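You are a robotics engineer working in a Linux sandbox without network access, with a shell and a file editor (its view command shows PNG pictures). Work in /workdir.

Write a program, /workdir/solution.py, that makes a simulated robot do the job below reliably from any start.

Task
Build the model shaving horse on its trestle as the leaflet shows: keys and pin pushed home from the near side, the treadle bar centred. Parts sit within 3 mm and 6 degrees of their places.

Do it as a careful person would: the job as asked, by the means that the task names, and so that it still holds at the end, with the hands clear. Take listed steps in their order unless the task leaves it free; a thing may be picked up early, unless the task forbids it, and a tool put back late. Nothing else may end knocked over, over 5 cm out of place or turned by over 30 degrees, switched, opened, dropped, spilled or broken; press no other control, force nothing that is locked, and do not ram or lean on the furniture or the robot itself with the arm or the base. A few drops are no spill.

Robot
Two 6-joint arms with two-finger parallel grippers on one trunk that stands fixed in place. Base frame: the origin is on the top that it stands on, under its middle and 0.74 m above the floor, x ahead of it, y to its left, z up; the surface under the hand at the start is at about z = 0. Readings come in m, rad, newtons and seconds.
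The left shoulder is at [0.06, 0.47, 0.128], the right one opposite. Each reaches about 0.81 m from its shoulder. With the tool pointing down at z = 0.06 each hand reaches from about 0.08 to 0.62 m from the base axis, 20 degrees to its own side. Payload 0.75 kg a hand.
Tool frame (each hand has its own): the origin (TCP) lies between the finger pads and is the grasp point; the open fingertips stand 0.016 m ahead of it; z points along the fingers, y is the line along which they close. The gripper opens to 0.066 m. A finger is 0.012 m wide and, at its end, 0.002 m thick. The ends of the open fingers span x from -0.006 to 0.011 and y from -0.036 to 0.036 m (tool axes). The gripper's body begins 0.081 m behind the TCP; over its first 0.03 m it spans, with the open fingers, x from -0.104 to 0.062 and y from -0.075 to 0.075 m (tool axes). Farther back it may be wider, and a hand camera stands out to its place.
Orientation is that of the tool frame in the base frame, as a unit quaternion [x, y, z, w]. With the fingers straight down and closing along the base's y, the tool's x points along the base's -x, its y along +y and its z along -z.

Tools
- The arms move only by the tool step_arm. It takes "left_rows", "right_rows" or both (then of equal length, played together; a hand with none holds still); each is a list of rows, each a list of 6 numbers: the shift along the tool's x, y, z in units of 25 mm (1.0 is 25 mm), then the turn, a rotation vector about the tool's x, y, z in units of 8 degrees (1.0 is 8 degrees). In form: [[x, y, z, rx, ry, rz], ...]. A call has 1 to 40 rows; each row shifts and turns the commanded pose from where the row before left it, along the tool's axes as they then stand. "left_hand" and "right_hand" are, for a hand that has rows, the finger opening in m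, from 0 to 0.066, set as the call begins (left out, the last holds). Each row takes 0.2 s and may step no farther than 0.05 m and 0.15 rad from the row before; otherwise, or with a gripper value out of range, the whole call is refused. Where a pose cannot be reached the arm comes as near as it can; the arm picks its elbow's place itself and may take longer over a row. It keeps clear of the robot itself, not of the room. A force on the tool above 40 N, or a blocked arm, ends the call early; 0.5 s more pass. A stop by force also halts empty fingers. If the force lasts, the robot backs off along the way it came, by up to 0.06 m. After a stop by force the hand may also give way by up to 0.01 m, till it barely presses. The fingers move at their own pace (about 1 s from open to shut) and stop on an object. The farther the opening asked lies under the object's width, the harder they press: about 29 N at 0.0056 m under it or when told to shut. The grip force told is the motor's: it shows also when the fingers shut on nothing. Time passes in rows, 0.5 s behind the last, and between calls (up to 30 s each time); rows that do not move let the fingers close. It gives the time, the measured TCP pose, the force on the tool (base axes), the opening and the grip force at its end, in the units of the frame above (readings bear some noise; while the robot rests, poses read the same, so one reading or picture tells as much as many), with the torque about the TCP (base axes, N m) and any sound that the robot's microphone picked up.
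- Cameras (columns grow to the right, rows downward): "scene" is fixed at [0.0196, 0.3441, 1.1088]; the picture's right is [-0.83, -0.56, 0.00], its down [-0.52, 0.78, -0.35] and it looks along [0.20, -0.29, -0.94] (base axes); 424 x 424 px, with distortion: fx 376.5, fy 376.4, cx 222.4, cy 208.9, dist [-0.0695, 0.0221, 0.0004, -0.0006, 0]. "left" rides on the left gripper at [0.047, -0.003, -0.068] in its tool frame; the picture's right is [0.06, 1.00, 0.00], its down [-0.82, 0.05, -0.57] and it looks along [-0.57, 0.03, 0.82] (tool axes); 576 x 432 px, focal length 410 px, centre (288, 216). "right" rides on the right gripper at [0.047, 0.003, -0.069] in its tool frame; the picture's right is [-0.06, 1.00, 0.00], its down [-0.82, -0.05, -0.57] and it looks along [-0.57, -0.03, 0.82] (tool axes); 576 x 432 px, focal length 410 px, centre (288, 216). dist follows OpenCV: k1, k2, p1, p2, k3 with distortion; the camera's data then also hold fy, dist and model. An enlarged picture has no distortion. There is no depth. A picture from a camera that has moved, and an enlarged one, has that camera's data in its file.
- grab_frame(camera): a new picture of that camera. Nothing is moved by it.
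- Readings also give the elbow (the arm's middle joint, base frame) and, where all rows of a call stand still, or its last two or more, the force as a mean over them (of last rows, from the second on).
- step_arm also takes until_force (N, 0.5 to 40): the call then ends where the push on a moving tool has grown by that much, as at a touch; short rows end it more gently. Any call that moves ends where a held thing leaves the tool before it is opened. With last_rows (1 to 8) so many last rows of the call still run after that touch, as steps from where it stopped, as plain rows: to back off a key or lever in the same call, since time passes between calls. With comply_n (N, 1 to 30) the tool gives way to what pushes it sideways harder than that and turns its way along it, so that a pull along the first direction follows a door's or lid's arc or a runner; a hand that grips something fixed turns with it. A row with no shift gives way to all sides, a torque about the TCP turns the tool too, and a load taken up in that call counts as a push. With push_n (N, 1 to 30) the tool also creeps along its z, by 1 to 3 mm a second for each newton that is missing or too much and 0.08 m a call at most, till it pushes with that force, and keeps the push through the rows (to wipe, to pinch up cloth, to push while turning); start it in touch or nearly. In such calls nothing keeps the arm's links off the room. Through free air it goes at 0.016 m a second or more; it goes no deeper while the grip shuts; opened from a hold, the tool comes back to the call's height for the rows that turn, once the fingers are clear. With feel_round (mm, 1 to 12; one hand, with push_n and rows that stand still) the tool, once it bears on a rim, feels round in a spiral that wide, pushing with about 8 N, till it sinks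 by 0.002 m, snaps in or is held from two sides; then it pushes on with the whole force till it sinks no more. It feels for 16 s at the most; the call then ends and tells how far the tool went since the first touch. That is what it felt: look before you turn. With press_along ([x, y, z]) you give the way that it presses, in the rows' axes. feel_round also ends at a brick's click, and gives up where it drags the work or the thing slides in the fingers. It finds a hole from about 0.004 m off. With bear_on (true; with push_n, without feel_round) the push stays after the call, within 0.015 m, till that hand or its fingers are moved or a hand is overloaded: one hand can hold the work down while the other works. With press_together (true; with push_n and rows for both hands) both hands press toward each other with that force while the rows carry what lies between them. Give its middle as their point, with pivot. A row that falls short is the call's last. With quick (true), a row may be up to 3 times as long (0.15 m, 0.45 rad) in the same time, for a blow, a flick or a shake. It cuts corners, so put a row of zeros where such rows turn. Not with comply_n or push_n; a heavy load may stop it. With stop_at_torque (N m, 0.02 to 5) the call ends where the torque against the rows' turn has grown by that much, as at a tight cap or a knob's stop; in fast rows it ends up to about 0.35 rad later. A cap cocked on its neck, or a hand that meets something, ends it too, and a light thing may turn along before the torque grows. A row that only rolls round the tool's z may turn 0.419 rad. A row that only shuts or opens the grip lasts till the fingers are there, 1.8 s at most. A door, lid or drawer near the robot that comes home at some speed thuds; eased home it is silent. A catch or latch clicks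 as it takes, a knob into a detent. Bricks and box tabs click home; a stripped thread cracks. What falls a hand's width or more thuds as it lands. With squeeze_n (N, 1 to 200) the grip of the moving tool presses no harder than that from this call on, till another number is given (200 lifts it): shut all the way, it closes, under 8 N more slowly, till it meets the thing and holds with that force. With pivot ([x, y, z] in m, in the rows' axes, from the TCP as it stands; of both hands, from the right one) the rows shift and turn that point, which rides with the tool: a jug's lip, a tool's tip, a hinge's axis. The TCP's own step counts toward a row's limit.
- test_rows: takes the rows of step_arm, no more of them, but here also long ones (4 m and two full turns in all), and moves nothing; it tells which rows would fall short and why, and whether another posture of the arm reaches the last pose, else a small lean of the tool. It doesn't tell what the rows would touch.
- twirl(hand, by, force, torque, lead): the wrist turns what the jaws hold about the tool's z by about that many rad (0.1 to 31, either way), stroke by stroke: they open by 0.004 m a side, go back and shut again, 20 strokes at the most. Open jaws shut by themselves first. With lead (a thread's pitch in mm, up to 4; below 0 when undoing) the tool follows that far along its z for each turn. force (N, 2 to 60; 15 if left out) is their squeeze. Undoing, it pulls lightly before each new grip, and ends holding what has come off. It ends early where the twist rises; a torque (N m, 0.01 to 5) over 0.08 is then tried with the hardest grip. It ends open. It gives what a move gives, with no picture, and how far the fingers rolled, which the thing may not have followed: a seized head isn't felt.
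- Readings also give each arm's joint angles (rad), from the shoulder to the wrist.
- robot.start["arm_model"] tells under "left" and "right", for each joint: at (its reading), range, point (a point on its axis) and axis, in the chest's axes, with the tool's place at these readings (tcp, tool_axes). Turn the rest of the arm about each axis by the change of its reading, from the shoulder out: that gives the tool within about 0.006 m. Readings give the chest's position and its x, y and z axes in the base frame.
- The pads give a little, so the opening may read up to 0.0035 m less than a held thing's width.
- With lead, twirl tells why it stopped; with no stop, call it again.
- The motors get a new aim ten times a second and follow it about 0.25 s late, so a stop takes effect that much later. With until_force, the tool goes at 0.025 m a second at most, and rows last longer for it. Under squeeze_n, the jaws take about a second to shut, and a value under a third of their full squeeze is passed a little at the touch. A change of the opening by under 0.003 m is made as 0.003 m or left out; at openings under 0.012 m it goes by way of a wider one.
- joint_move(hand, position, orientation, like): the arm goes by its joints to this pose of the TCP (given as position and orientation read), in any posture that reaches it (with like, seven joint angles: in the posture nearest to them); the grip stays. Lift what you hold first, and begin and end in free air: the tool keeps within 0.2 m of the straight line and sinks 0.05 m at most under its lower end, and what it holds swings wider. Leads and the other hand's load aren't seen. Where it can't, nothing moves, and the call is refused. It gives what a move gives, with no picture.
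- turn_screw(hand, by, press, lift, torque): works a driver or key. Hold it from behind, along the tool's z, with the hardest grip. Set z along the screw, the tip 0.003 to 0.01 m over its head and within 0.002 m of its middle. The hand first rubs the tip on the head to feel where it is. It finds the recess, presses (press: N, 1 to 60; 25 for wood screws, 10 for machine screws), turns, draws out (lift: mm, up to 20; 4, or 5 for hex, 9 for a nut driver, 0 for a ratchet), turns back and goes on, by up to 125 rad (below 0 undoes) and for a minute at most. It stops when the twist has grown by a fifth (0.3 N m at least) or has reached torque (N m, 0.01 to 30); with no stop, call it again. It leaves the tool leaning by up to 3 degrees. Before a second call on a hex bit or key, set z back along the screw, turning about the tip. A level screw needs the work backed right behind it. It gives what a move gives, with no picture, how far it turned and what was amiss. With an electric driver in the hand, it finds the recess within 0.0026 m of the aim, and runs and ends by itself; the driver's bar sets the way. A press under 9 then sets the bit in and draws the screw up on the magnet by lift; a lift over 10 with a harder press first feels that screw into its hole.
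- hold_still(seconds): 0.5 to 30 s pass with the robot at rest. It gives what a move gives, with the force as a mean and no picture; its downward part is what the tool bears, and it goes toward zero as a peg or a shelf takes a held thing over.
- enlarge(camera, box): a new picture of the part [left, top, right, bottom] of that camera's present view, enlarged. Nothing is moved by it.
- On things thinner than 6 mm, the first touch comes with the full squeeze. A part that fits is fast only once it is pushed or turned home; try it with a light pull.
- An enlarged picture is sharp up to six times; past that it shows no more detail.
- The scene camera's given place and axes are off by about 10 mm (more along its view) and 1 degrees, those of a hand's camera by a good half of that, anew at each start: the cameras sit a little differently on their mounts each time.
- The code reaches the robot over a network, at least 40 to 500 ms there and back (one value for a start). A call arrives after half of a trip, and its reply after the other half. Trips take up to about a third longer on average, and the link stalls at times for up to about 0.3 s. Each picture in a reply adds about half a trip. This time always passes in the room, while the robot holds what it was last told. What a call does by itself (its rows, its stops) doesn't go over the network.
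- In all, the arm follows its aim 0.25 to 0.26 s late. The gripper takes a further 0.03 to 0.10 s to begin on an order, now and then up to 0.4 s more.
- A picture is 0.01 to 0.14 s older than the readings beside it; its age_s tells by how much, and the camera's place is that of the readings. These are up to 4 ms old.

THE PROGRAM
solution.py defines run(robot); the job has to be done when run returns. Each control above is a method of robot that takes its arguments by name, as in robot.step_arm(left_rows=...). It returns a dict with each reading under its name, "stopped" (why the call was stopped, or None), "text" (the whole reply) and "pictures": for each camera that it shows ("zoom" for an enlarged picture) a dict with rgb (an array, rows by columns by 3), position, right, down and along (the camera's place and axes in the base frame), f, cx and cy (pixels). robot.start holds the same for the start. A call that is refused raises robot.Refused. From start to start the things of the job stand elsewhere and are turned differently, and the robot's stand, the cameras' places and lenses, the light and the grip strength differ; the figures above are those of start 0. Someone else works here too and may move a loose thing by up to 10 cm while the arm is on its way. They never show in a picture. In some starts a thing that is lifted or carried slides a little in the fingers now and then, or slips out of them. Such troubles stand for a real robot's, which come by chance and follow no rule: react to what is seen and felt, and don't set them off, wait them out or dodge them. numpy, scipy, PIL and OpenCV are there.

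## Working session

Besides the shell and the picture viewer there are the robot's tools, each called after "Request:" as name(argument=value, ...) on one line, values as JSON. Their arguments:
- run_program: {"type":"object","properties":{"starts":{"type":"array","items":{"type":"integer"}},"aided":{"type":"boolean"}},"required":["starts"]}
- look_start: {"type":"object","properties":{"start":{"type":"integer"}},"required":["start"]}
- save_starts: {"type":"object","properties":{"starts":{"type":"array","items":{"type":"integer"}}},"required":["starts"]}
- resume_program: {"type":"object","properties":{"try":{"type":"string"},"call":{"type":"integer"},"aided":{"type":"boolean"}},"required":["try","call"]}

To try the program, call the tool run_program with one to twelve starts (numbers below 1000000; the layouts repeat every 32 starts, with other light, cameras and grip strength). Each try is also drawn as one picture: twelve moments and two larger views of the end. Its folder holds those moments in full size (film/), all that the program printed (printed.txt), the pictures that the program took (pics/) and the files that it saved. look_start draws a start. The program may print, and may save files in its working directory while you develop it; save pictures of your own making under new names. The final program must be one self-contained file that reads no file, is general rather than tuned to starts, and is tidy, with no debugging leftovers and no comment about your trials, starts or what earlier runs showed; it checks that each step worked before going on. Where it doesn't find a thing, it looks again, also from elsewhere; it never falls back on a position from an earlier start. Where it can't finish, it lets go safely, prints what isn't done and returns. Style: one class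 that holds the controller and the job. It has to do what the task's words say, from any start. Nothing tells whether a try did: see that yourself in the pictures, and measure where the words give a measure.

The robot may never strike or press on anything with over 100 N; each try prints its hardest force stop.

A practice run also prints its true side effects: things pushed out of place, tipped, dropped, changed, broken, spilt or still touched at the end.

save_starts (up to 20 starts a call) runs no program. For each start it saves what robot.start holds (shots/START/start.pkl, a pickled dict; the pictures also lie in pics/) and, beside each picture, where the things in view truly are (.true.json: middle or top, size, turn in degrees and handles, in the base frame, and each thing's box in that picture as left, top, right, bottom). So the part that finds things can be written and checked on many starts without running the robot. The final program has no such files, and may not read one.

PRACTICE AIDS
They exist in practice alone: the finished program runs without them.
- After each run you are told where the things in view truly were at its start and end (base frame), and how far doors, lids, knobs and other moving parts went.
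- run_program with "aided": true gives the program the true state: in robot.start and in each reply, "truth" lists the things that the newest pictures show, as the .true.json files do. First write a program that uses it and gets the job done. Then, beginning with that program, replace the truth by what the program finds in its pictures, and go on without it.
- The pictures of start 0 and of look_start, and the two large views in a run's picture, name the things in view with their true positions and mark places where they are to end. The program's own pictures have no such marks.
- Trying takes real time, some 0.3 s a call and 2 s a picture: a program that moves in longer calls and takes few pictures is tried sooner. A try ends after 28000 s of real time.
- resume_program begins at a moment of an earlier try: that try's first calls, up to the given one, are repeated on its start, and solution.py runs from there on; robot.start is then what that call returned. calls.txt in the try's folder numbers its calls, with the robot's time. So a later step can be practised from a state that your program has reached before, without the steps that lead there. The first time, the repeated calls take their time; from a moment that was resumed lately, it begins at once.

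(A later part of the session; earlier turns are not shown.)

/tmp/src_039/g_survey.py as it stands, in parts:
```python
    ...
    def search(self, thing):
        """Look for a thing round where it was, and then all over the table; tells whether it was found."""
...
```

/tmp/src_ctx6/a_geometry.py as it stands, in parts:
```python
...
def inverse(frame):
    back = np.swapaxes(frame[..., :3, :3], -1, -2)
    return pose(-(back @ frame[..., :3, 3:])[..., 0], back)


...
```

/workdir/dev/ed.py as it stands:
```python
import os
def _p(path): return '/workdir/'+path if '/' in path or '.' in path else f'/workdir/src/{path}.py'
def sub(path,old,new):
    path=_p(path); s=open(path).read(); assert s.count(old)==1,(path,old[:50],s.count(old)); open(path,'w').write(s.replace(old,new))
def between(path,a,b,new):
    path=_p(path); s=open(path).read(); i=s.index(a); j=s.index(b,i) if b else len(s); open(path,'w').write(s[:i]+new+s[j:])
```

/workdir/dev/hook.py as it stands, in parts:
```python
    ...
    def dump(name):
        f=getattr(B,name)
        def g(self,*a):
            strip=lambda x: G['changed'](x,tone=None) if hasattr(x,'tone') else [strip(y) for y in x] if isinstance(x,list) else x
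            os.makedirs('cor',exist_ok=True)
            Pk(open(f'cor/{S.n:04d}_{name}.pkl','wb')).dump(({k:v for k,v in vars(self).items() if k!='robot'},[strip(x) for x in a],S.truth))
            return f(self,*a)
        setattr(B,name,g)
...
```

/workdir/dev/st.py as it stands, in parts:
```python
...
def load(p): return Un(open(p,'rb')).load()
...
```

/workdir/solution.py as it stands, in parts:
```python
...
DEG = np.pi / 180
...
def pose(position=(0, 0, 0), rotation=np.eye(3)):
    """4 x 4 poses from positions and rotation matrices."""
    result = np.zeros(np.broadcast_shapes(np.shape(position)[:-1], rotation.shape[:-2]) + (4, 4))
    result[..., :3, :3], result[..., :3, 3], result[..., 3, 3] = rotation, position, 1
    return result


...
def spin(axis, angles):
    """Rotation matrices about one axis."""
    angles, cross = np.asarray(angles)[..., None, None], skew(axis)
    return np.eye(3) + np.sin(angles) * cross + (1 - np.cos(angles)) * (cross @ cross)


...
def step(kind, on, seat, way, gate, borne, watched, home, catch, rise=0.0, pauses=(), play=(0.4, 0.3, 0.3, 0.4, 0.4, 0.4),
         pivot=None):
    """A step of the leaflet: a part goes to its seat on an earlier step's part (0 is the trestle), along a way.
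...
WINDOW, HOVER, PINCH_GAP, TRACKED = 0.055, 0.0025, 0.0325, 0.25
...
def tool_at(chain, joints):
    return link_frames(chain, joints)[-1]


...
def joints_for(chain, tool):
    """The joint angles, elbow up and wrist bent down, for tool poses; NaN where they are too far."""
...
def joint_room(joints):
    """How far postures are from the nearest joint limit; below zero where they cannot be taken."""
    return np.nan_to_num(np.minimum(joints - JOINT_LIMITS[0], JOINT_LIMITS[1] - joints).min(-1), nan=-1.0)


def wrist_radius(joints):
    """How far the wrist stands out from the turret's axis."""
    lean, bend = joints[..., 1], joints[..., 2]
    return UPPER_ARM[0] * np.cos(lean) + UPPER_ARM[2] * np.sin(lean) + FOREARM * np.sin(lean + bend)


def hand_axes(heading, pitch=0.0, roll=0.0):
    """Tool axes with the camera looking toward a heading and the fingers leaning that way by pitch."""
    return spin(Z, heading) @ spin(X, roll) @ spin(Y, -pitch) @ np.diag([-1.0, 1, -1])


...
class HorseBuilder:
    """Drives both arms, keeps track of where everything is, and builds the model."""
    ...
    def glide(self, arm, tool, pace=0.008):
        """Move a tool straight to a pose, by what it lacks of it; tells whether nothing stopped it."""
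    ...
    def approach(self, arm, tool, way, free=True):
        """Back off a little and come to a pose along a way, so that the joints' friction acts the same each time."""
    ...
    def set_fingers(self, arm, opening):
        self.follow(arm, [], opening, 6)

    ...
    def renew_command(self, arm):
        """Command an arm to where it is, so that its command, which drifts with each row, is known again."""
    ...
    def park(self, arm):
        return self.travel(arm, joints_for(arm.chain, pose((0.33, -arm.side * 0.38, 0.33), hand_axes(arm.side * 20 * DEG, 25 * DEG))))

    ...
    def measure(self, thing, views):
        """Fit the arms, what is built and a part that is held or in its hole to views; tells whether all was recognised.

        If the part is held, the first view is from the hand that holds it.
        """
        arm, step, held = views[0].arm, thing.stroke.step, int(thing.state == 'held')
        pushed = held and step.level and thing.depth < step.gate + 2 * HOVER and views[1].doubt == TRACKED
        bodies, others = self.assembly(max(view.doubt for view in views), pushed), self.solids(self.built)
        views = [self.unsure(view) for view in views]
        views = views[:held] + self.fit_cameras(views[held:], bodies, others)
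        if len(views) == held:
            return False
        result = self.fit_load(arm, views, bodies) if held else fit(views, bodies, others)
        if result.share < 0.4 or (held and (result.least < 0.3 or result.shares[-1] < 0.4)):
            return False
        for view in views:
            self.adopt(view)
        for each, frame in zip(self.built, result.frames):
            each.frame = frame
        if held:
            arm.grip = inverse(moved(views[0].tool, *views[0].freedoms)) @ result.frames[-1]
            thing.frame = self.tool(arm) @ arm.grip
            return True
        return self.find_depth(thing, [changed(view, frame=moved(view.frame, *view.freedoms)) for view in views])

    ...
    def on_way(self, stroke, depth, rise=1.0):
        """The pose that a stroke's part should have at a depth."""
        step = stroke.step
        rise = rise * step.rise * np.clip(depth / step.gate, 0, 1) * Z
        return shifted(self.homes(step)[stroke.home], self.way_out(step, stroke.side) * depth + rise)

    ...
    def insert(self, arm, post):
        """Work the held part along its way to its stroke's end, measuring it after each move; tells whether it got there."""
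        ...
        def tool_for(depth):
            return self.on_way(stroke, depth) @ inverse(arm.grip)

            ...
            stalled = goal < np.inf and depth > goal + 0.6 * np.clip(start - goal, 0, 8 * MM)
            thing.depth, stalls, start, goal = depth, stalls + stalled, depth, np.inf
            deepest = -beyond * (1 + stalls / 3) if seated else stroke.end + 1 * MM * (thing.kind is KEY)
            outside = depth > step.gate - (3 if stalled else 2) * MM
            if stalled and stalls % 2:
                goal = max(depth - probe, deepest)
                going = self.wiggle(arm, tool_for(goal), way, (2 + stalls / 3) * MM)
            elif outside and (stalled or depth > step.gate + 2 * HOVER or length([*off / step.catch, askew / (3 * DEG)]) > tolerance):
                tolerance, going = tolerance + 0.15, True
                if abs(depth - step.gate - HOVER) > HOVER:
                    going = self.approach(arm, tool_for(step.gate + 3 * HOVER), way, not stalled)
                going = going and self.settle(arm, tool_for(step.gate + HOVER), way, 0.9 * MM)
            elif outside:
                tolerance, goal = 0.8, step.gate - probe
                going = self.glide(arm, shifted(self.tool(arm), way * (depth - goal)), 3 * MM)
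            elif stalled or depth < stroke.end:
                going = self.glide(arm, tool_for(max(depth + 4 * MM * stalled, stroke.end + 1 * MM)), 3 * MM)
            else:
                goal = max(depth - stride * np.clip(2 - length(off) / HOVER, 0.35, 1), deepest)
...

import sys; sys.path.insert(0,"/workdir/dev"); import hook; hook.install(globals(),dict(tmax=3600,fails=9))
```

```bash
cd /workdir && ./lg 042_start235 355 472 | cut -c1-150 | head -75; ./lg 042_start235 1106 1125;  cat > /tmp/t.py <<'E'
import sys,glob,re,pickle
d='/workdir/runs/042_start235/'
fs=sorted(glob.glob(d+'truth*.pkl'),key=lambda f:int(re.findall(r'(\d+)\.pkl',f)[0]))
for f in fs[3:10]:
    T=pickle.load(open(f,'rb'))
    print(f[-12:],[(x['centre'],x['yaw'],x['tilt']) for x in T if 'key' in x['name']])
E
python3 /tmp/t.py
```

```text
358 A #48 sh 0.74/0.88 [92. 64. 112.][332. 443. 303.] arm [-0.9 0.7 -1.6][-0.8 -0.5 -0.2] grip [0.3 0. -0.8][-0.1 1.1 -0.1] creep 
358 depth 52.1 off [-0.8 -0.1 5.9] ang [-0.5 -0.6 -0.1] ERR [-1.2 -1.6 -0.8] 
360 approach L left [2.5 2.3 -0.9][0.4 -0.2 -0.1] 
362 approach L left [2.9 0.5 0.4][-0. -0.4 0.5] 
364 approach L left [-0.2 1.3 -0.2][-0.2 -0.1 0.] 
366 approach L left [1.6 0.3 0.2][0.2 -0.1 0.4] 
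368 approach L left [-0.6 0.5 -0.6][0.2 -0.1 0.1] 
373 fit_grip sh 0.85 gain 0.12 gap 7.6 [0.9 -0.2 -1.5][-0. -2.1 0.4]#49 
373 A False #50 sh 0.40/0.71 [62. 74. 76.][192. 70. 193.] arm [0. 0. 0.][0. 0. 0.] grip [0. 0. 0.][0. 0. 0.] creep 0.9 
373 fit_grip sh 0.85 gain 0.12 gap 7.6 [0.9 -0.2 -1.5][-0. -2.1 0.4]#51 
373 A #52 sh 0.47/0.66 [103. 36.][208. 213.] arm [-2.5 0.1 -2.3][0.1 -0.8 -0.4] grip [2. -0.3 -1.7][0.1 -2.5 0.6] creep 0.9 (7s)
373 depth 44.6 off [1.9 0. 0.9] ang [3.6 0.1 -1.1] ERR [-3.1 -0.5 -2.4] 
375 approach L left [0. 0.4 -0.8][0. 0. 0.2] 
377 approach L left [0.5 0.2 -0.6][0.3 -0. -0.1] 
382 A #53 sh 0.43/0.60 [28. 16. 102.][204. 215. 136.] arm [-0.9 0.2 -1.3][-0.1 -0.5 -0.4] grip [-6.2 -0.7 -9.9][-0.5 -3.2 0.7] cre
382 depth 35.9 off [1.5 0. 12.1] ang [3.6 0.3 -0.3] ERR [-1.7 4.1 5.3] 
382 well_held False [-0.4 -4. -10.5][-4.7 -0.9 1.2] 
382 < insert False (46s)
382 depth 35.9 off [1.5 0. 12.1] ang [3.6 0.3 -0.3] ERR [-1.7 4.1 5.3] 
383 glide L by [-7.6 -0. 0.] left [-0.6 0.7 1.4][-0.2 0. 0.3] 
383 well_held False [-0.4 -4. -10.5][-4.7 -0.9 1.2] 
383 > put_down L
389 fit_grip sh 0.28 gain 0.28 gap 7.6 [4.6 0.1 -2.9][0. 3.8 -0.1]#54 
391 approach L left [-2.4 1.9 -1.7][0.2 0.6 0.2] 
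393 approach L left [0.4 2.2 0.2][0.2 0. 0.1] 
394 STOP stopped in row 8 (left hand): the force on the tool passed its limit at 43 N (the readings are from after the stop); the 
394 glide False L by [0.4 2.2 -13.8] left [0.6 0.8 -8.8][-0. -0. 0.2] 
394 > release L loose
398 glide L by [1.1 0.3 40.] left [-1.7 -1.6 -4.][-0. 1.1 0.2] 
398 < release 
398 < put_down (16s)
406 find_trestle #55 sh 0.69 [40.4 4.6] -89.6 
407 === checkpoint 407 key
407 plan key:loose@[37.7 38. 0.5] L cost 2.3 at [0. -28.5 11.3] z [-0.3 -0.2 -0.9] w 8 side 1 end 0 
407 plan key:loose@[31. -42.6 0.5] R cost 6.1 at [0. -23.7 12.9] z [0. 0. -1.] w 8 relay (8s)
407 plan key:loose@[35.8 -28.7 1.6] R cost 6.3 at [0. -23.7 12.9] z [0. -0. -1.] w 8 relay (9s)
407 > inspect key:loose@[37.7 38. 0.5]
412 locate #56 sh 0.05 col -0.94 m 0 d [-0.3 -0.1 -0.][-0. 0. -0.] arm [0.3 0.1 0.2][0.1 -0.1 0.] 
412 locate #57 sh 0.06 col -0.97 m 0 d [0. -0.2 -0.][-0. -0. -0.3] arm [-0. 0.2 0.][0.1 0. 0.1] 
412 locate #58 sh 0.14 col -0.38 m 2 d [-0.4 -0. -0.][0. 0. -1.3] arm [0.4 0. 0.3][-0. -0.2 0.2] 
412 locate #59 sh 0.17 col -0.40 m 2 d [0.6 -0. 0.][-0. -0. -2.2] arm [-0.6 0. -0.4][0.1 0.2 0.2] 
412 locate #60 sh 0.31 col -0.11 m 9 d [2.6 1.9 0.1][-0.1 -0. -4.9] arm [-2.6 -1.9 -2.][-0.1 1.1 0.2] 
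412 locate #61 sh 0.13 col -0.63 m 2 d [-0. -0.5 0.][0. -0. -1.5] arm [0. 0.5 -0.1][0.1 0. 0.2] 
412 < inspect False 
413 === checkpoint 413 key
413 > search key:lost@[37.7 38. 0.5]
419 find False key:loose 
470 find key:loose@[33.8 4.7 0.5] (8s)
470 < search (46s)
470 plan key:loose@[33.8 4.7 0.5] NONE 
470 plan key:loose@[31. -42.6 0.5] R cost 6.1 at [0. -23.7 12.9] z [0. 0. -1.] w 8 relay (8s)
470 plan key:loose@[35.8 -28.7 1.6] R cost 6.3 at [0. -23.7 12.9] z [0. -0. -1.] w 8 relay (7s)
470 > inspect key:loose@[31. -42.6 0.5]
1106 find_depth #182 sh 0.47 [183. 75.] depth 0.0 
1106 depth 0.0 off [0.1 0.2 0.] ang [-0.1 -0.3 -0.2] ERR [0.1 0.3 0.1] 
1106 check head:built@[40. 7.4 16.8] depth 0.0 
1106 < build (114s)
1106 > build 10
1107 === checkpoint 1107 key
1107 > inspect key:loose@[33.8 4.7 0.5]
1112 locate #183 sh 0.58 col -0.00 m 18 d [0.6 0.4 -0.][-0. 0. -0.4] arm [-0.6 -0.4 0.][-0. 0. -0.] 
1112 locate #184 sh 0.59 col 0.07 m 18 d [0.3 -0.7 0.][-0. 0. -0.6] arm [-0.3 0.7 -0.7][0.3 0.1 0.1] 
1112 locate #185 sh 0.00 col 0.00 m 0 d [0. 0. 0.][0. 0. 0.] arm [0. 0. 0.][0. 0. 0.] 
1112 locate #186 sh 0.00 col 0.00 m 0 d [0. 0. 0.][0. 0. 0.] arm [0. 0. 0.][0. 0. 0.] 
1112 locate #187 sh 0.00 col 0.00 m 0 d [0. 0. 0.][0. 0. 0.] arm [0. 0. 0.][0. 0. 0.] 
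1112 locate #188 sh 0.00 col 0.00 m 0 d [0. 0. 0.][0. 0. 0.] arm [0. 0. 0.][0. 0. 0.] 
1112 < inspect False 
1113 === checkpoint 1113 key
1113 > search key:lost@[33.8 4.7 0.5]
1119 find False key:loose 
truth293.pkl [([0.361, -0.288, 0.017], -100.0, 5), ([0.227, -0.274, 0.005], -174.0, 5), ([0.313, -0.426, 0.005], -46.0, 5)]
truth324.pkl [([0.361, -0.288, 0.017], -100.0, 5), ([0.278, 0.015, 0.005], 64.0, 5), ([0.313, -0.426, 0.005], -46.0, 5)]
truth407.pkl [([0.361, -0.288, 0.017], -100.0, 5), ([0.405, 0.392, 0.028], 124.0, 90), ([0.313, -0.426, 0.005], -46.0, 5)]
truth413.pkl [([0.361, -0.288, 0.017], -100.0, 5), ([0.405, 0.392, 0.028], 124.0, 90), ([0.313, -0.426, 0.005], -46.0, 5)]
truth499.pkl [([0.361, -0.288, 0.017], -100.0, 5), ([0.405, 0.392, 0.028], 124.0, 90), ([0.282, -0.087, 0.005], -178.0, 5)]
truth607.pkl [([0.361, -0.288, 0.017], -100.0, 5), ([0.405, 0.392, 0.028], 124.0, 90), ([0.403, 0.207, 0.162], -90.0, 5)]
truth626.pkl [([0.361, -0.288, 0.017], -100.0, 5), ([0.405, 0.392, 0.028], 124.0, 90), ([0.405, 0.207, 0.162], -90.0, 5)]
```

```bash
cd /workdir && ./lg 042_start235 329 358 | cut -c1-170; ls runs/042_start235/ov | sed -n 44,58p; python3 - <<'E'
import cv2,glob,numpy as np
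ims=[cv2.imread(glob.glob(f'/workdir/runs/042_start235/ov/{n:03d}_*')[0]) for n in (48,50,53,54)]
print([i.shape for i in ims])
W=np.zeros((432*4,1728,3),np.uint8)
for k,i in enumerate(ims): W[k*432:k*432+i.shape[0],:i.shape[1]]=i[:432,:1728]
cv2.imwrite('/tmp/m.png',W)
E
```

```text
329 locate #44 sh 0.72 col 0.92 m 58 d [0.3 -0.3 -0.][0.1 0. 0.2] arm [-0.3 0.3 0.2][-0.1 -0.1 -0.] 
329 locate #45 sh 0.51 col 0.77 m 26 d [0.7 -0.4 -0.][0. -0. -5.4] arm [-0.7 0.4 1.2][-0. 0.2 0.5] 
329 < inspect 
329 plan key:loose@[27.2 1.5 0.5] L cost 1.9 at [0. -23.7 12.9] z [-0. 0. -1.] w 8 side 1 end 0 
329 > pick L key:loose@[27.2 1.5 0.5]
332 locate #46 sh 0.78 col 0.90 m 60 d [-0.5 0.4 -0.][0.1 0.1 0.4] arm [0.5 -0.4 0.2][-0.2 -0.3 -0.] 
334 approach L left [-0.8 -0.9 -0.2][-0.2 -0.1 -0.2] 
335 glide L by [-1.7 -0.5 -20.2] left [0.8 2.3 -1.6][0.1 0.2 0.1] 
336 locate #47 sh 0.80 col 0.93 m 67 d [-0.1 0.2 0.][0.1 0.2 -0.1] arm [0. -0. -0.][-0. -0.1 0.] 
338 approach L left [0.5 0.1 -1.7][-0.1 0.3 0.] 
340 approach L left [-1.2 0.9 0.2][0.1 -0. 0.] 
343 squeeze gap 7.6 
344 glide L by [0. 0. 40.] left [0.6 0.3 1.8][-0.1 0.1 0.1] 
345 < pick (9s)
350 look_on eyes [-21.2 -12.2 19.1] [0. -22.5 4.8] (9s)
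352 > insert L
358 A #48 sh 0.74/0.88 [92. 64. 112.][332. 443. 303.] arm [-0.9 0.7 -1.6][-0.8 -0.5 -0.2] grip [0.3 0. -0.8][-0.1 1.1 -0.1] creep 
358 depth 52.1 off [-0.8 -0.1 5.9] ang [-0.5 -0.6 -0.1] ERR [-1.2 -1.6 -0.8] 
044_loc.jpg
045_loc.jpg
046_loc.jpg
047_loc.jpg
048_all.jpg
049_grip.jpg
050_all.jpg
051_grip.jpg
052_all.jpg
053_all.jpg
054_grip.jpg
055_tre.jpg
056_loc.jpg
057_loc.jpg
058_loc.jpg
[(432, 1728, 3), (432, 1728, 3), (432, 1728, 3), (432, 576, 3)]
```

View /tmp/m.png

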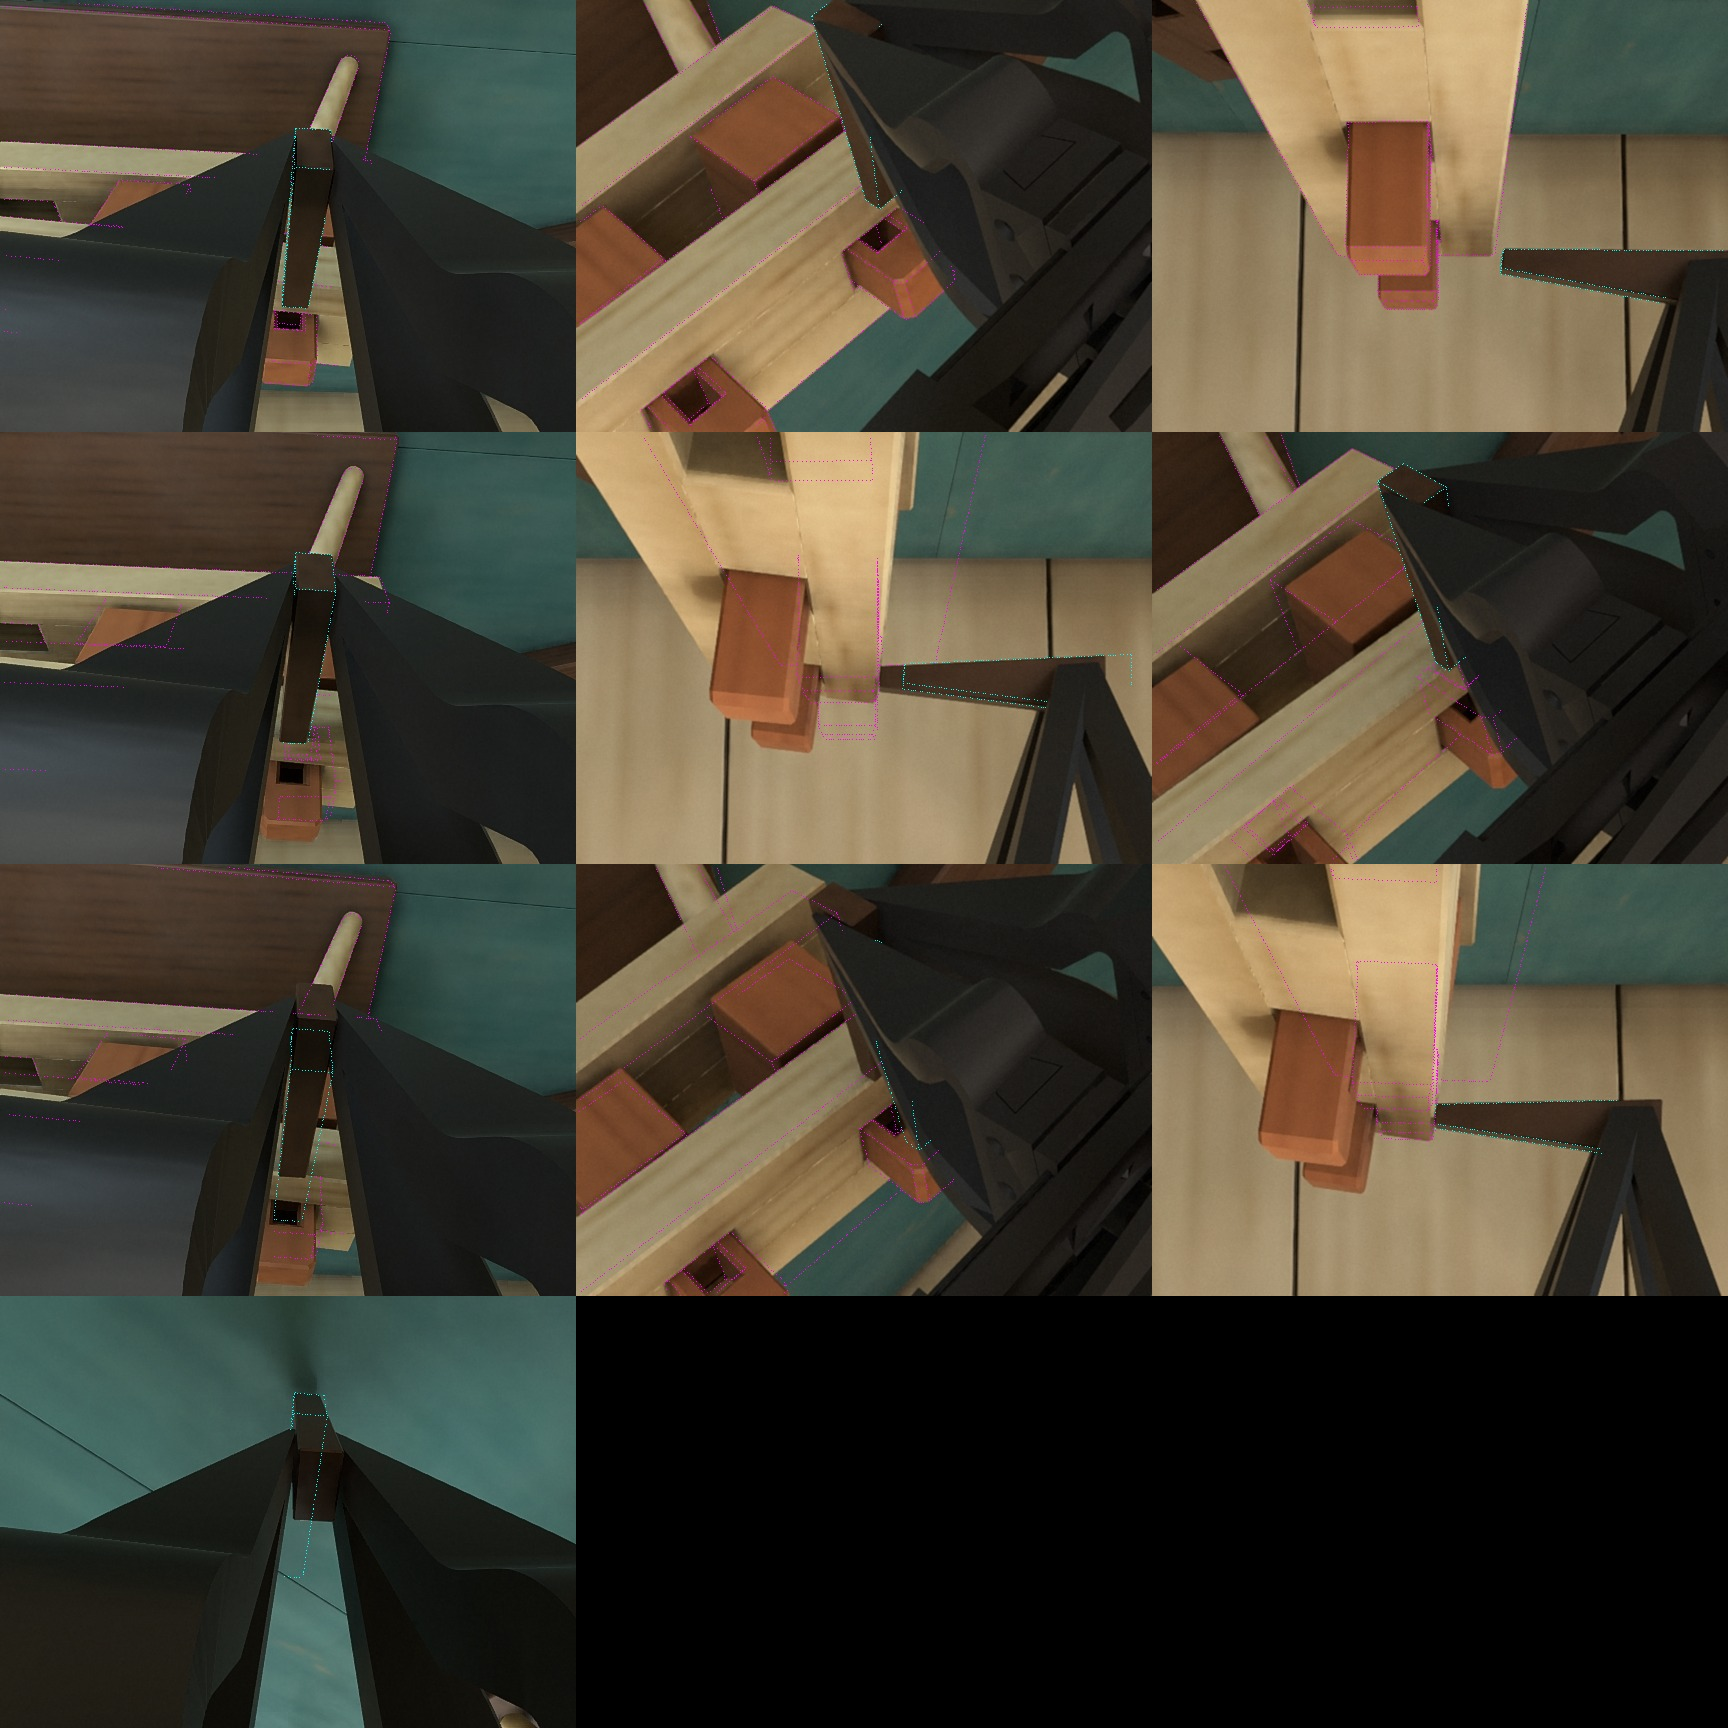

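```bash
cd /workdir && cat > /tmp/t.py <<'E'
import glob,re,numpy as np
R=[]
for f in sorted(glob.glob('/workdir/runs/03[789]*/log.txt')+glob.glob('/workdir/runs/04[2]*/log.txt')):
    L=open(f).read().split('\n'); b=0; prev=None
    for i,l in enumerate(L):
        m=re.search(r'> build (\d+)',l)
        if m: b=int(m[1])
        m=re.search(r'^\[(\d+).*measure (\w*) *#(\d+) sh ([\d.]+)/([\d.]+)',l)
        if m and 'False' not in l and 'ERR' in L[i+1]:
            e=np.array(re.search(r'ERR \[(.*?)\]',L[i+1])[1].split(),float); d=float(re.search(r'depth (-?[\d.]+)',L[i+1])[1])
            R.append((f.split('/')[-2],int(m[1]),b,float(m[4]),float(m[5]),np.linalg.norm(e),d))
print(len(R))
s=np.array([r[3] for r in R]); e=np.array([r[5] for r in R])
for a,b in ((0.4,.45),(.45,.5),(.5,.55),(.55,.6),(.6,.65),(.65,.7),(.7,1)):
    k=(s>=a)&(s<b); print(a,k.sum(),np.round(np.percentile(e[k],[50,90]),1) if k.any() else '')
for r in R:
    if r[3]<0.56: print(*r[:5],round(r[5],1),r[6])
E
python3 /tmp/t.py | head -90
```

```text
2564
0.4 3 [3.9 6.3]
0.45 6 [6.2 7.6]
0.5 1 [1.3 1.3]
0.55 7 [4.3 9.8]
0.6 26 [2.8 5.7]
0.65 221 [1.5 3.2]
0.7 2300 [1.3 2.1]
037_start157 381 4 0.43 0.77 2.4 28.6
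037_start159 1030 10 0.53 0.69 1.3 10.8
038_start187 363 4 0.42 0.65 3.9 41.8
039_start211 395 4 0.46 0.69 4.1 44.7
039_start211 404 4 0.49 0.76 6.9 43.9
039_start211 417 4 0.47 0.74 6.8 42.1
039_start211 430 4 0.47 0.87 8.4 39.2
042_start235 373 4 0.47 0.66 4.0 44.6
042_start235 382 4 0.43 0.6 6.9 35.9
042_start236 382 4 0.47 0.81 5.5 40.1
```

```bash
cd /workdir && ./lg 039_start211 370 436 | cut -c1-150; echo; ./lg 042_start236 360 400 | cut -c1-150; grep -h "check bridge" runs/03[789]*/log.txt runs/042*/log.txt | awk '{print $NF}' | sort -n | tr '\n' ' '
```

```text
370 fit_grip sh 0.94 gain 0.12 gap 7.3 [-0.6 -0. 0.3][-0. -0.3 -0.2]#51 
370 < pick (11s)
375 look_on eyes [-21.2 -12.2 19.1] [-15.9 -15.9 4.8] 
377 > insert L
382 fit_grip sh 0.91 gain 0.15 gap 7.3 [1.1 0. 1.6][0.1 3.8 -0.1]#52 
382 A #53 sh 0.76/0.83 [63. 62. 93.][325. 504. 513.] arm [-0.6 2. -1.3][-0.8 -0.2 -0.1] grip [1.6 0.3 1.3][-0.2 5.1 -0.2] creep 0.
382 depth 52.5 off [-2.3 -0. 2.2] ang [-4.8 -0.7 0.2] ERR [-1.9 0.4 -0.1] 
384 approach L left [3.2 1.2 -0.9][0.2 -0.2 0.5] 
386 approach L left [3.8 0.2 -0.4][0.1 -0.5 0.2] 
388 approach L left [-0.7 1. -0.1][-0.2 0. 0.1] 
390 approach L left [0.2 0.2 0.2][-0.2 -0.2 0.1] 
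395 fit_grip sh 0.94 gain 0.14 gap 7.3 [0.5 -0.2 -1.6][0. -1.9 0.5]#54 
395 A #55 sh 0.46/0.69 [74. 115. 27.][234. 239. 231.] arm [-1.9 -0.8 -3.4][-0.1 -0.7 -0.3] grip [1.3 -0.4 -2.1][0.1 -1.9 0.9] cree
395 depth 44.7 off [1.7 -0. -1.3] ang [2.6 0.8 -0.8] ERR [-2.5 -1.6 -2.9] 
397 approach L left [1.2 -0.1 -0.4][0.1 -0.1 0.4] 
399 approach L left [-0.2 0.2 -0.4][0. 0.3 -0.] 
404 A False #56 sh 0.44/0.60 [78. 18. 69.][211. 211. 229.] arm [0. 0. 0.][0. 0. 0.] grip [0. 0. 0.][0. 0. 0.] creep 0.5 
404 A #57 sh 0.49/0.76 [84. 84.][224. 207.] arm [-3. 0.2 -2.1][-0.1 -1. -0.5] grip [0.8 0. 0.4][-0. 1. -0.1] creep 0.5 
404 depth 43.9 off [-0.4 -0. -1.7] ang [0.2 -0.4 -0.4] ERR [-2.2 -3.4 -5.6] 
406 approach L left [-0.6 0.2 -0.][0.2 -0. 0.] 
408 approach L left [0.8 -0.8 -1.3][-0.3 0.2 0.] 
410 approach L left [0.5 0.5 0.5][0.2 -0.1 -0.1] 
412 approach L left [-0.3 -0.7 -0.4][0.2 0. 0.] 
417 fit_grip sh 0.91 gain 0.19 gap 7.3 [1.7 -0.1 -0.][0. 1.6 0.2]#58 
417 A False #59 sh 0.39/0.64 [74. 71. 32.][210. 198. 168.] arm [0. 0. 0.][0. 0. 0.] grip [0. 0. 0.][0. 0. 0.] creep 0.8 
417 fit_grip sh 0.91 gain 0.19 gap 7.3 [1.7 -0.1 -0.][0. 1.6 0.2]#60 
417 A #61 sh 0.47/0.74 [91. 61.][199. 206.] arm [-0.4 0.2 -0.8][-0.4 -0. 0.2] grip [2.7 -0.1 -0.7][0. 1.2 0.4] creep 0.8 
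417 depth 42.1 off [-0.2 0. -0.4] ang [-0.8 0.3 -0.2] ERR [-2.6 -3.4 -5.3] 
417 well_held [-0.1 4.2 -1.2][4.9 -0.3 0.7] 
419 approach L left [0.7 -0.6 -0.][-0.2 -0.1 0.2] 
421 approach L left [1. -0.1 0.4][0.1 0.1 0.1] 
423 approach L left [1.7 0.3 0.2][0. -0.2 0.2] 
425 approach L left [-0.3 0.2 -0.7][-0.1 0. 0.] 
430 fit_grip sh 0.94 gain 0.20 gap 7.3 [1.4 0. -0.2][0.1 1.2 -0.1]#62 
430 A False #63 sh 0.39/0.78 [79. 49. 103.][189. 198. 147.] arm [0. 0. 0.][0. 0. 0.] grip [0. 0. 0.][0. 0. 0.] creep 0.2 
430 fit_grip sh 0.94 gain 0.20 gap 7.3 [1.4 0. -0.2][0.1 1.2 -0.1]#64 
430 A #65 sh 0.47/0.87 [89. 103.][201. 189.] arm [1.5 -0.4 -2.][-0.1 0.8 0.4] grip [2.7 0.1 -0.7][0.2 1.5 -0.2] creep 0.2 
430 depth 39.2 off [0.6 0. -2.5] ang [-2.5 0.7 0.4] ERR [-3.5 -1.7 -7.4] 
430 well_held False [0. 6.7 -1.8][6.5 -0.1 0.6] 
430 < insert False (92s)
430 depth 39.2 off [0.6 0. -2.5] ang [-2.5 0.7 0.4] ERR [-3.5 -1.7 -7.4] 
431 glide L by [-4.3 0.3 0.] left [0.5 -0.1 0.5][-0. 0.1 0.2] 
431 well_held False [0. 6.7 -1.8][6.5 -0.1 0.6] 
431 > put_down L

361 > insert L
366 A #50 sh 0.72/0.80 [72. 70. 102.][248. 362. 408.] arm [-0.6 2. -1.6][-0.7 -0.2 -0.2] grip [1.1 0.3 5.3][-1.3 9.1 -0.6] creep 1
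366 depth 54.8 off [-1.9 -0. -3.4] ang [-8.7 0.1 0.9] ERR [-2.5 -1.1 -1.1] 
368 approach L left [2.6 0.5 0.6][0. -0.7 -0.2] 
370 approach L left [1.6 0.5 -0.2][-0.1 0.1 0.2] 
372 approach L left [-0. 0.7 -0.7][0.2 -0.1 0.1] 
374 approach L left [1.3 -0.2 -0.3][0. -0.1 -0.2] 
376 approach L left [-0.5 0. -0.1][-0.1 0.1 0.] 
382 A False #51 sh 0.39/0.58 [54. 19. 72.][199. 155. 190.] arm [0. 0. 0.][0. 0. 0.] grip [0. 0. 0.][0. 0. 0.] creep 0.5 
382 A #52 sh 0.47/0.81 [48. 74.][183. 235.] arm [-2.3 0.2 -2.7][-0.4 0.7 -0.2] grip [-0.2 0.3 1.2][-0.1 0. -0.1] creep 0.5 
382 depth 40.1 off [-0.6 0. -5.7] ang [-0.8 1.9 -0.2] ERR [-3.2 -0. -4.5] 
384 approach L left [-2.7 -2.4 -0.][-0.2 0. -0.1] 
386 approach L left [-1.1 -0. -0.][-0.5 0.2 -0.] 
388 approach L left [1. -0.6 1.][0.1 -0.1 -0.1] 
390 approach L left [1.4 -1.1 -1.][0.1 -0. -0.1] 
395 A #53 sh 0.71/0.84 [42. 77. 96.][251. 328. 370.] arm [0.9 0.7 2.1][0.3 -1.3 0.1] grip [0.4 -0.3 -0.9][0.2 0.8 0.3] creep 1.4 
395 depth 40.0 off [1.1 0.1 6.9] ang [1.1 -1.5 0.2] ERR [-2.6 -1.5 -0.7] 
397 approach L left [-1.3 1.2 1.2][0.1 -0.2 0.1] 
399 approach L left [-0.7 0.5 -1.2][0.1 0.2 -0.4] 
```

```bash
cd /workdir && cat > /tmp/e.py <<'E'
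import sys; sys.path.insert(0,'/workdir/dev')
from ed import *
sub('j_work','''        rise = rise * step.rise * np.clip(depth / step.gate, 0, 1) * Z
''','''        rise = rise * step.rise * np.interp(depth - step.gate, [-step.gate, 0, HOVER, 3 * HOVER], [0, 1, 1, 2]) * Z
''')
sub('j_work','''                tolerance, going = tolerance + 0.15, True
                if abs(depth - step.gate - HOVER) > HOVER:
                    going = self.approach(''','''                tolerance += 0.15
                going = depth < step.gate + 3 * HOVER or self.glide(arm, tool_for(depth))
                if going and abs(depth - step.gate - HOVER) > HOVER:
                    going = self.approach(''')
sub('i_measure',"if result.share < 0.4 or (held and","if result.share < (0.52 if held else 0.4) or (held and")
E
python3 /tmp/e.py; cat src/*.py > /tmp/base.py; cat /tmp/base.py > solution.py; cat >> solution.py <<'E'

def run(robot):
    import re,pickle,os,time
    e=HorseBuilder(robot); seed=int(re.findall(r'start(\d+)',os.getcwd())[0]); rng=np.random.default_rng(seed)
    a=e.arms[seed%2]
    for x in e.arms: e.renew_command(x); e.park(x)
    gap=0.066 if seed in (3,12) else 0.02
    e.set_fingers(a,gap); e.renew_command(a)
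    out=[]; t0=time.time()
    while len(out)<600 and time.time()-t0<600:
        w=a.side*rng.uniform(-0.9,1.1); z=rng.uniform(0.015,0.2)
        axes=hand_axes(rng.uniform(0,2*np.pi),rng.uniform(0,50)*DEG)@spin(Z,rng.uniform(0,2*np.pi))
        u=spin(Z,w)@X; radii=np.arange(0.26,0.085,-0.005)
        T=pose(a.drawn.base[:3,3]*[1,1,0]+np.outer(radii,u)+z*Z,axes); q=joints_for(a.drawn,T)
        ok=(joint_room(q)>0.02)&(wrist_radius(q)>0.09); n=np.argmin(np.r_[ok,False])
        if n<14: continue
        T=T[:n]; q=q[:n]; q0=a.joints; L=[tool_at(a.drawn,x) for x in np.linspace(q0,q[0],5)[1:-1]]+list(T)
        rows=[]; C=a.command
        for x in L:
            D=inverse(C)@x; rows.append(np.r_[D[:3,3]/0.025,Rotation.from_matrix(D[:3,:3]).as_rotvec()/(8*DEG)].tolist()); C=x
        try: r=robot.test_rows(**{a.name+'_rows':rows})['text']
        except robot.Refused as x: r='REF '+str(x)
        out.append((q,r))
        if len(out)%50==0: pickle.dump((a.name,gap,out),open('probe.pkl','wb'))
    pickle.dump((a.name,gap,out),open('probe.pkl','wb')); print(len(out))
E
```

```text
(no output)
```

Request:
run_program(starts=[3,12,9,26], aided=true)

```text
start 3: the program ran to its end; ended at 161 s after 608 calls; force stops 0; side effects: none; picture: runs/043_start3/film.png
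truly, at the start (base frame, m): model trestle middle [0.342, 0.025, 0.064], turned -84.0 degrees; cherry riser middle [0.474, 0.131, 0.045], turned 76.0 degrees; cherry riser middle [0.615, 0.489, 0.045], turned -120.0 degrees; slotted bridge middle [0.362, 0.381, 0.01], turned -96.0 degrees; walnut horse head middle [0.466, -0.236, 0.011], turned 19.0 degrees; brass pivot pin middle [0.346, -0.236, 0.016], turned -91.0 degrees; walnut treadle bar middle [0.348, -0.278, 0.016], turned -91.0 degrees; tapered walnut key middle [0.347, -0.32, 0.017], turned -91.0 degrees; tapered walnut key middle [0.187, -0.346, 0.005], turned 54.0 degrees; tapered walnut key middle [0.455, -0.497, 0.005], turned 89.0 degrees; cherry seat board middle [0.454, -0.371, 0.007], turned -137.0 degrees; green leather seat pad middle [0.232, 0.323, 0.008], turned -16.0 degrees; pin rest middle [0.347, -0.32, 0.007], turned -91.0 degrees; leaflet middle [0.637, -0.144, 0.133], turned -91.0 degrees; slotted block middle [0.447, 0.37, 0.012], turned -90.0 degrees
truly, at the end (base frame, m): model trestle middle [0.342, 0.025, 0.064], turned -84.0 degrees; cherry riser middle [0.474, 0.131, 0.045], turned 76.0 degrees; cherry riser middle [0.615, 0.489, 0.045], turned -120.0 degrees; slotted bridge middle [0.362, 0.381, 0.01], turned -96.0 degrees; maple lever middle [0.447, 0.31, 0.105], turned -90.0 degrees; walnut horse head middle [0.466, -0.236, 0.011], turned 19.0 degrees; brass pivot pin middle [0.346, -0.236, 0.016], turned -91.0 degrees; walnut treadle bar middle [0.348, -0.278, 0.016], turned -91.0 degrees; tapered walnut key middle [0.347, -0.32, 0.017], turned -91.0 degrees; tapered walnut key middle [0.187, -0.346, 0.005], turned 54.0 degrees; cherry seat board middle [0.454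, -0.371, 0.007], turned -137.0 degrees; green leather seat pad middle [0.232, 0.323, 0.008], turned -16.0 degrees; pin rest middle [0.347, -0.32, 0.007], turned -91.0 degrees; slotted block middle [0.447, 0.37, 0.012], turned -90.0 degrees; paint carton middle [0.319, -0.655, 0.01], turned -86.0 degrees; tan card box left front ear middle [0.243, -0.666, 0.002], turned to -0.0 degrees (shut 90.0, open 0.0)
truly, parts that move: tan card box left front ear turns from 90 (shut) to 0 (open) degrees: -0 at the start, -0 to -0 on the way, -0 at the end
600

start 12: the program ran to its end; ended at 180 s after 608 calls; force stops 0; side effects: none; picture: runs/043_start12/film.png
truly, at the start (base frame, m): model trestle middle [0.361, 0.032, 0.064], turned -90.0 degrees; cherry riser middle [0.479, 0.159, 0.045], turned 62.0 degrees; cherry riser middle [0.655, 0.317, 0.045], turned 99.0 degrees; slotted bridge middle [0.314, 0.373, 0.01], turned -91.0 degrees; maple lever middle [0.429, 0.308, 0.105], turned -105.0 degrees; walnut horse head middle [0.212, -0.092, 0.011], turned 89.0 degrees; brass pivot pin middle [0.349, -0.217, 0.016], turned -86.0 degrees; walnut treadle bar middle [0.355, -0.258, 0.016], turned -86.0 degrees; tapered walnut key middle [0.274, -0.321, 0.005], turned 116.0 degrees; tapered walnut key middle [0.361, -0.342, 0.017], turned -86.0 degrees; tapered walnut key middle [0.135, -0.358, 0.005], turned 70.0 degrees; cherry seat board middle [0.484, -0.434, 0.007], turned 2.0 degrees; green leather seat pad middle [0.14, 0.289, 0.008], turned 134.0 degrees; slotted block middle [0.445, 0.366, 0.012], turned -105.0 degrees; pin rest middle [0.358, -0.3, 0.007], turned -86.0 degrees; leaflet middle [0.616, -0.116, 0.133], turned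 -89.0 degrees
truly, at the end (base frame, m): model trestle middle [0.361, 0.032, 0.064], turned -90.0 degrees; cherry riser middle [0.479, 0.159, 0.045], turned 62.0 degrees; cherry riser middle [0.655, 0.317, 0.045], turned 99.0 degrees; slotted bridge middle [0.314, 0.373, 0.01], turned -91.0 degrees; maple lever middle [0.429, 0.308, 0.105], turned -105.0 degrees; walnut horse head middle [0.212, -0.092, 0.011], turned 89.0 degrees; brass pivot pin middle [0.349, -0.217, 0.016], turned -86.0 degrees; walnut treadle bar middle [0.355, -0.258, 0.016], turned -86.0 degrees; tapered walnut key middle [0.274, -0.321, 0.005], turned 116.0 degrees; tapered walnut key middle [0.361, -0.342, 0.017], turned -86.0 degrees; tapered walnut key middle [0.135, -0.358, 0.005], turned 70.0 degrees; cherry seat board middle [0.484, -0.434, 0.007], turned 2.0 degrees; green leather seat pad middle [0.14, 0.289, 0.008], turned 134.0 degrees; pin rest middle [0.358, -0.3, 0.007], turned -86.0 degrees; slotted block middle [0.445, 0.366, 0.012], turned -105.0 degrees; tan card box left front ear middle [0.243, -0.666, 0.002], turned to -0.0 degrees (shut 90.0, open 0.0)
truly, parts that move: tan card box left front ear turns from 90 (shut) to 0 (open) degrees: -0 at the start, -0 to -0 on the way, -0 at the end
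600

start 9: the program ran to its end; ended at 240 s after 608 calls; force stops 0; side effects: none; picture: runs/043_start9/film.png
truly, at the start (base frame, m): model trestle middle [0.327, 0.025, 0.064], turned -81.0 degrees; cherry riser middle [0.629, 0.429, 0.045], turned -128.0 degrees; cherry riser middle [0.539, 0.449, 0.045], turned -151.0 degrees; slotted bridge middle [0.312, 0.423, 0.01], turned -94.0 degrees; maple lever middle [0.454, 0.3, 0.105], turned -81.0 degrees; walnut horse head middle [0.513, 0.114, 0.011], turned 147.0 degrees; brass pivot pin middle [0.358, -0.251, 0.016], turned -92.0 degrees; walnut treadle bar middle [0.359, -0.294, 0.016], turned -92.0 degrees; tapered walnut key middle [0.216, -0.321, 0.005], turned -149.0 degrees; tapered walnut key middle [0.389, -0.426, 0.005], turned -164.0 degrees; tapered walnut key middle [0.243, -0.397, 0.005], turned 56.0 degrees; cherry seat board middle [0.477, -0.322, 0.007], turned 168.0 degrees; green leather seat pad middle [0.153, 0.305, 0.008], turned 5.0 degrees; pin rest middle [0.358, -0.336, 0.007], turned -92.0 degrees; slotted block middle [0.445, 0.359, 0.012], turned -81.0 degrees; leaflet middle [0.641, -0.179, 0.133], turned -87.0 degrees
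truly, at the end (base frame, m): model trestle middle [0.327, 0.025, 0.064], turned -81.0 degrees; cherry riser middle [0.629, 0.429, 0.045], turned -128.0 degrees; cherry riser middle [0.539, 0.449, 0.045], turned -151.0 degrees; slotted bridge middle [0.312, 0.423, 0.01], turned -94.0 degrees; maple lever middle [0.454, 0.3, 0.105], turned -81.0 degrees; walnut horse head middle [0.513, 0.114, 0.011], turned 147.0 degrees; brass pivot pin middle [0.358, -0.251, 0.016], turned -92.0 degrees; walnut treadle bar middle [0.359, -0.294, 0.016], turned -92.0 degrees; tapered walnut key middle [0.216, -0.321, 0.005], turned -149.0 degrees; tapered walnut key middle [0.389, -0.426, 0.005], turned -164.0 degrees; tapered walnut key middle [0.243, -0.397, 0.005], turned 56.0 degrees; cherry seat board middle [0.477, -0.322, 0.007], turned 168.0 degrees; green leather seat pad middle [0.153, 0.305, 0.008], turned 5.0 degrees; pin rest middle [0.358, -0.336, 0.007], turned -92.0 degrees; slotted block middle [0.445, 0.359, 0.012], turned -81.0 degrees; paint carton middle [0.319, -0.655, 0.01], turned -86.0 degrees
600

start 26: the program ran to its end; ended at 135 s after 608 calls; force stops 0; side effects: none; picture: runs/043_start26/film.png
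truly, at the start (base frame, m): model trestle middle [0.363, -0.01, 0.064], turned 81.0 degrees; cherry riser middle [0.547, 0.36, 0.045], turned 154.0 degrees; cherry riser middle [0.139, 0.14, 0.045], turned 164.0 degrees; slotted bridge middle [0.221, 0.36, 0.01], turned -98.0 degrees; maple lever middle [0.388, 0.31, 0.105], turned -90.0 degrees; walnut horse head middle [0.133, -0.128, 0.011], turned -20.0 degrees; brass pivot pin middle [0.294, -0.263, 0.016], turned -93.0 degrees; walnut treadle bar middle [0.295, -0.305, 0.016], turned -93.0 degrees; tapered walnut key middle [0.384, -0.29, 0.005], turned 160.0 degrees; tapered walnut key middle [0.434, -0.372, 0.005], turned 84.0 degrees; tapered walnut key middle [0.409, -0.434, 0.005], turned -56.0 degrees; cherry seat board middle [0.292, -0.53, 0.007], turned -132.0 degrees; green leather seat pad middle [0.187, -0.019, 0.008], turned -8.0 degrees; pin rest middle [0.293, -0.347, 0.007], turned -93.0 degrees; leaflet middle [0.58, -0.267, 0.133], turned -89.0 degrees; slotted block middle [0.389, 0.37, 0.012], turned -90.0 degrees
truly, at the end (base frame, m): model trestle middle [0.363, -0.01, 0.064], turned 81.0 degrees; cherry riser middle [0.547, 0.36, 0.045], turned 154.0 degrees; cherry riser middle [0.139, 0.14, 0.045], turned 164.0 degrees; slotted bridge middle [0.221, 0.36, 0.01], turned -98.0 degrees; maple lever middle [0.388, 0.31, 0.105], turned -90.0 degrees; walnut horse head middle [0.133, -0.128, 0.011], turned -20.0 degrees; brass pivot pin middle [0.294, -0.263, 0.016], turned -93.0 degrees; walnut treadle bar middle [0.295, -0.305, 0.016], turned -93.0 degrees; tapered walnut key middle [0.384, -0.29, 0.005], turned 160.0 degrees; tapered walnut key middle [0.434, -0.372, 0.005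], turned 84.0 degrees; tapered walnut key middle [0.409, -0.434, 0.005], turned -56.0 degrees; cherry seat board middle [0.292, -0.53, 0.007], turned -132.0 degrees; green leather seat pad middle [0.187, -0.019, 0.008], turned -8.0 degrees; pin rest middle [0.293, -0.347, 0.007], turned -93.0 degrees; slotted block middle [0.389, 0.37, 0.012], turned -90.0 degrees; leaflet middle [0.58, -0.267, 0.133], turned -89.0 degrees
600
```

```bash
cd /workdir; cat > /tmp/t.py <<'E'
import pickle,collections,re
for s in (3,12,9,26):
    n,g,out=pickle.load(open(f'/workdir/runs/043_start{s}/probe.pkl','rb'))
    print(n,g,collections.Counter(re.sub(r'[\d.]+','#',t)[:70] for q,t in out).most_common(4))
for q,t in out[:5]: print(len(q),t[:500])
E
python3 /tmp/t.py
```

```text
right 0.066 [('every row is in reach', 299), ('right hand would fall short: row #, #, #, #, #, #, #, #, #, #, #, #, #', 56), ('right hand would fall short: row #, #, #, #, #, #, # (row #: the arm w', 29), ('right hand would fall short: row #, #, #, #, #, #, #, #, #, #, #, # (r', 24)]
left 0.066 [('every row is in reach', 305), ('left hand would fall short: row #, #, #, #, #, #, #, #, #, #, #, #, #,', 29), ('left hand would fall short: row #, #, #, #, #, #, #, #, #, #, #, # (ro', 28), ('left hand would fall short: row #, #, #, #, #, #, # (row #: the arm wo', 25)]
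right 0.02 [('every row is in reach', 351), ('right hand would fall short: row #, #, #, #, #, #, #, # (row #: the ar', 51), ('right hand would fall short: row #, #, #, #, #, #, #, #, # (row #: the', 42), ('right hand would fall short: row #, #, #, #, #, #, #, #, #, # (row #: ', 26)]
left 0.02 [('every row is in reach', 368), ('left hand would fall short: row #, #, #, #, #, #, #, #, # (row #: the ', 42), ('left hand would fall short: row #, #, #, #, #, #, #, # (row #: the arm', 42), ('left hand would fall short: row #, #, #, #, #, #, # (row #: the arm wo', 27)]
35 every row is in reach
14 every row is in reach
35 every row is in reach
35 every row is in reach
33 every row is in reach
```

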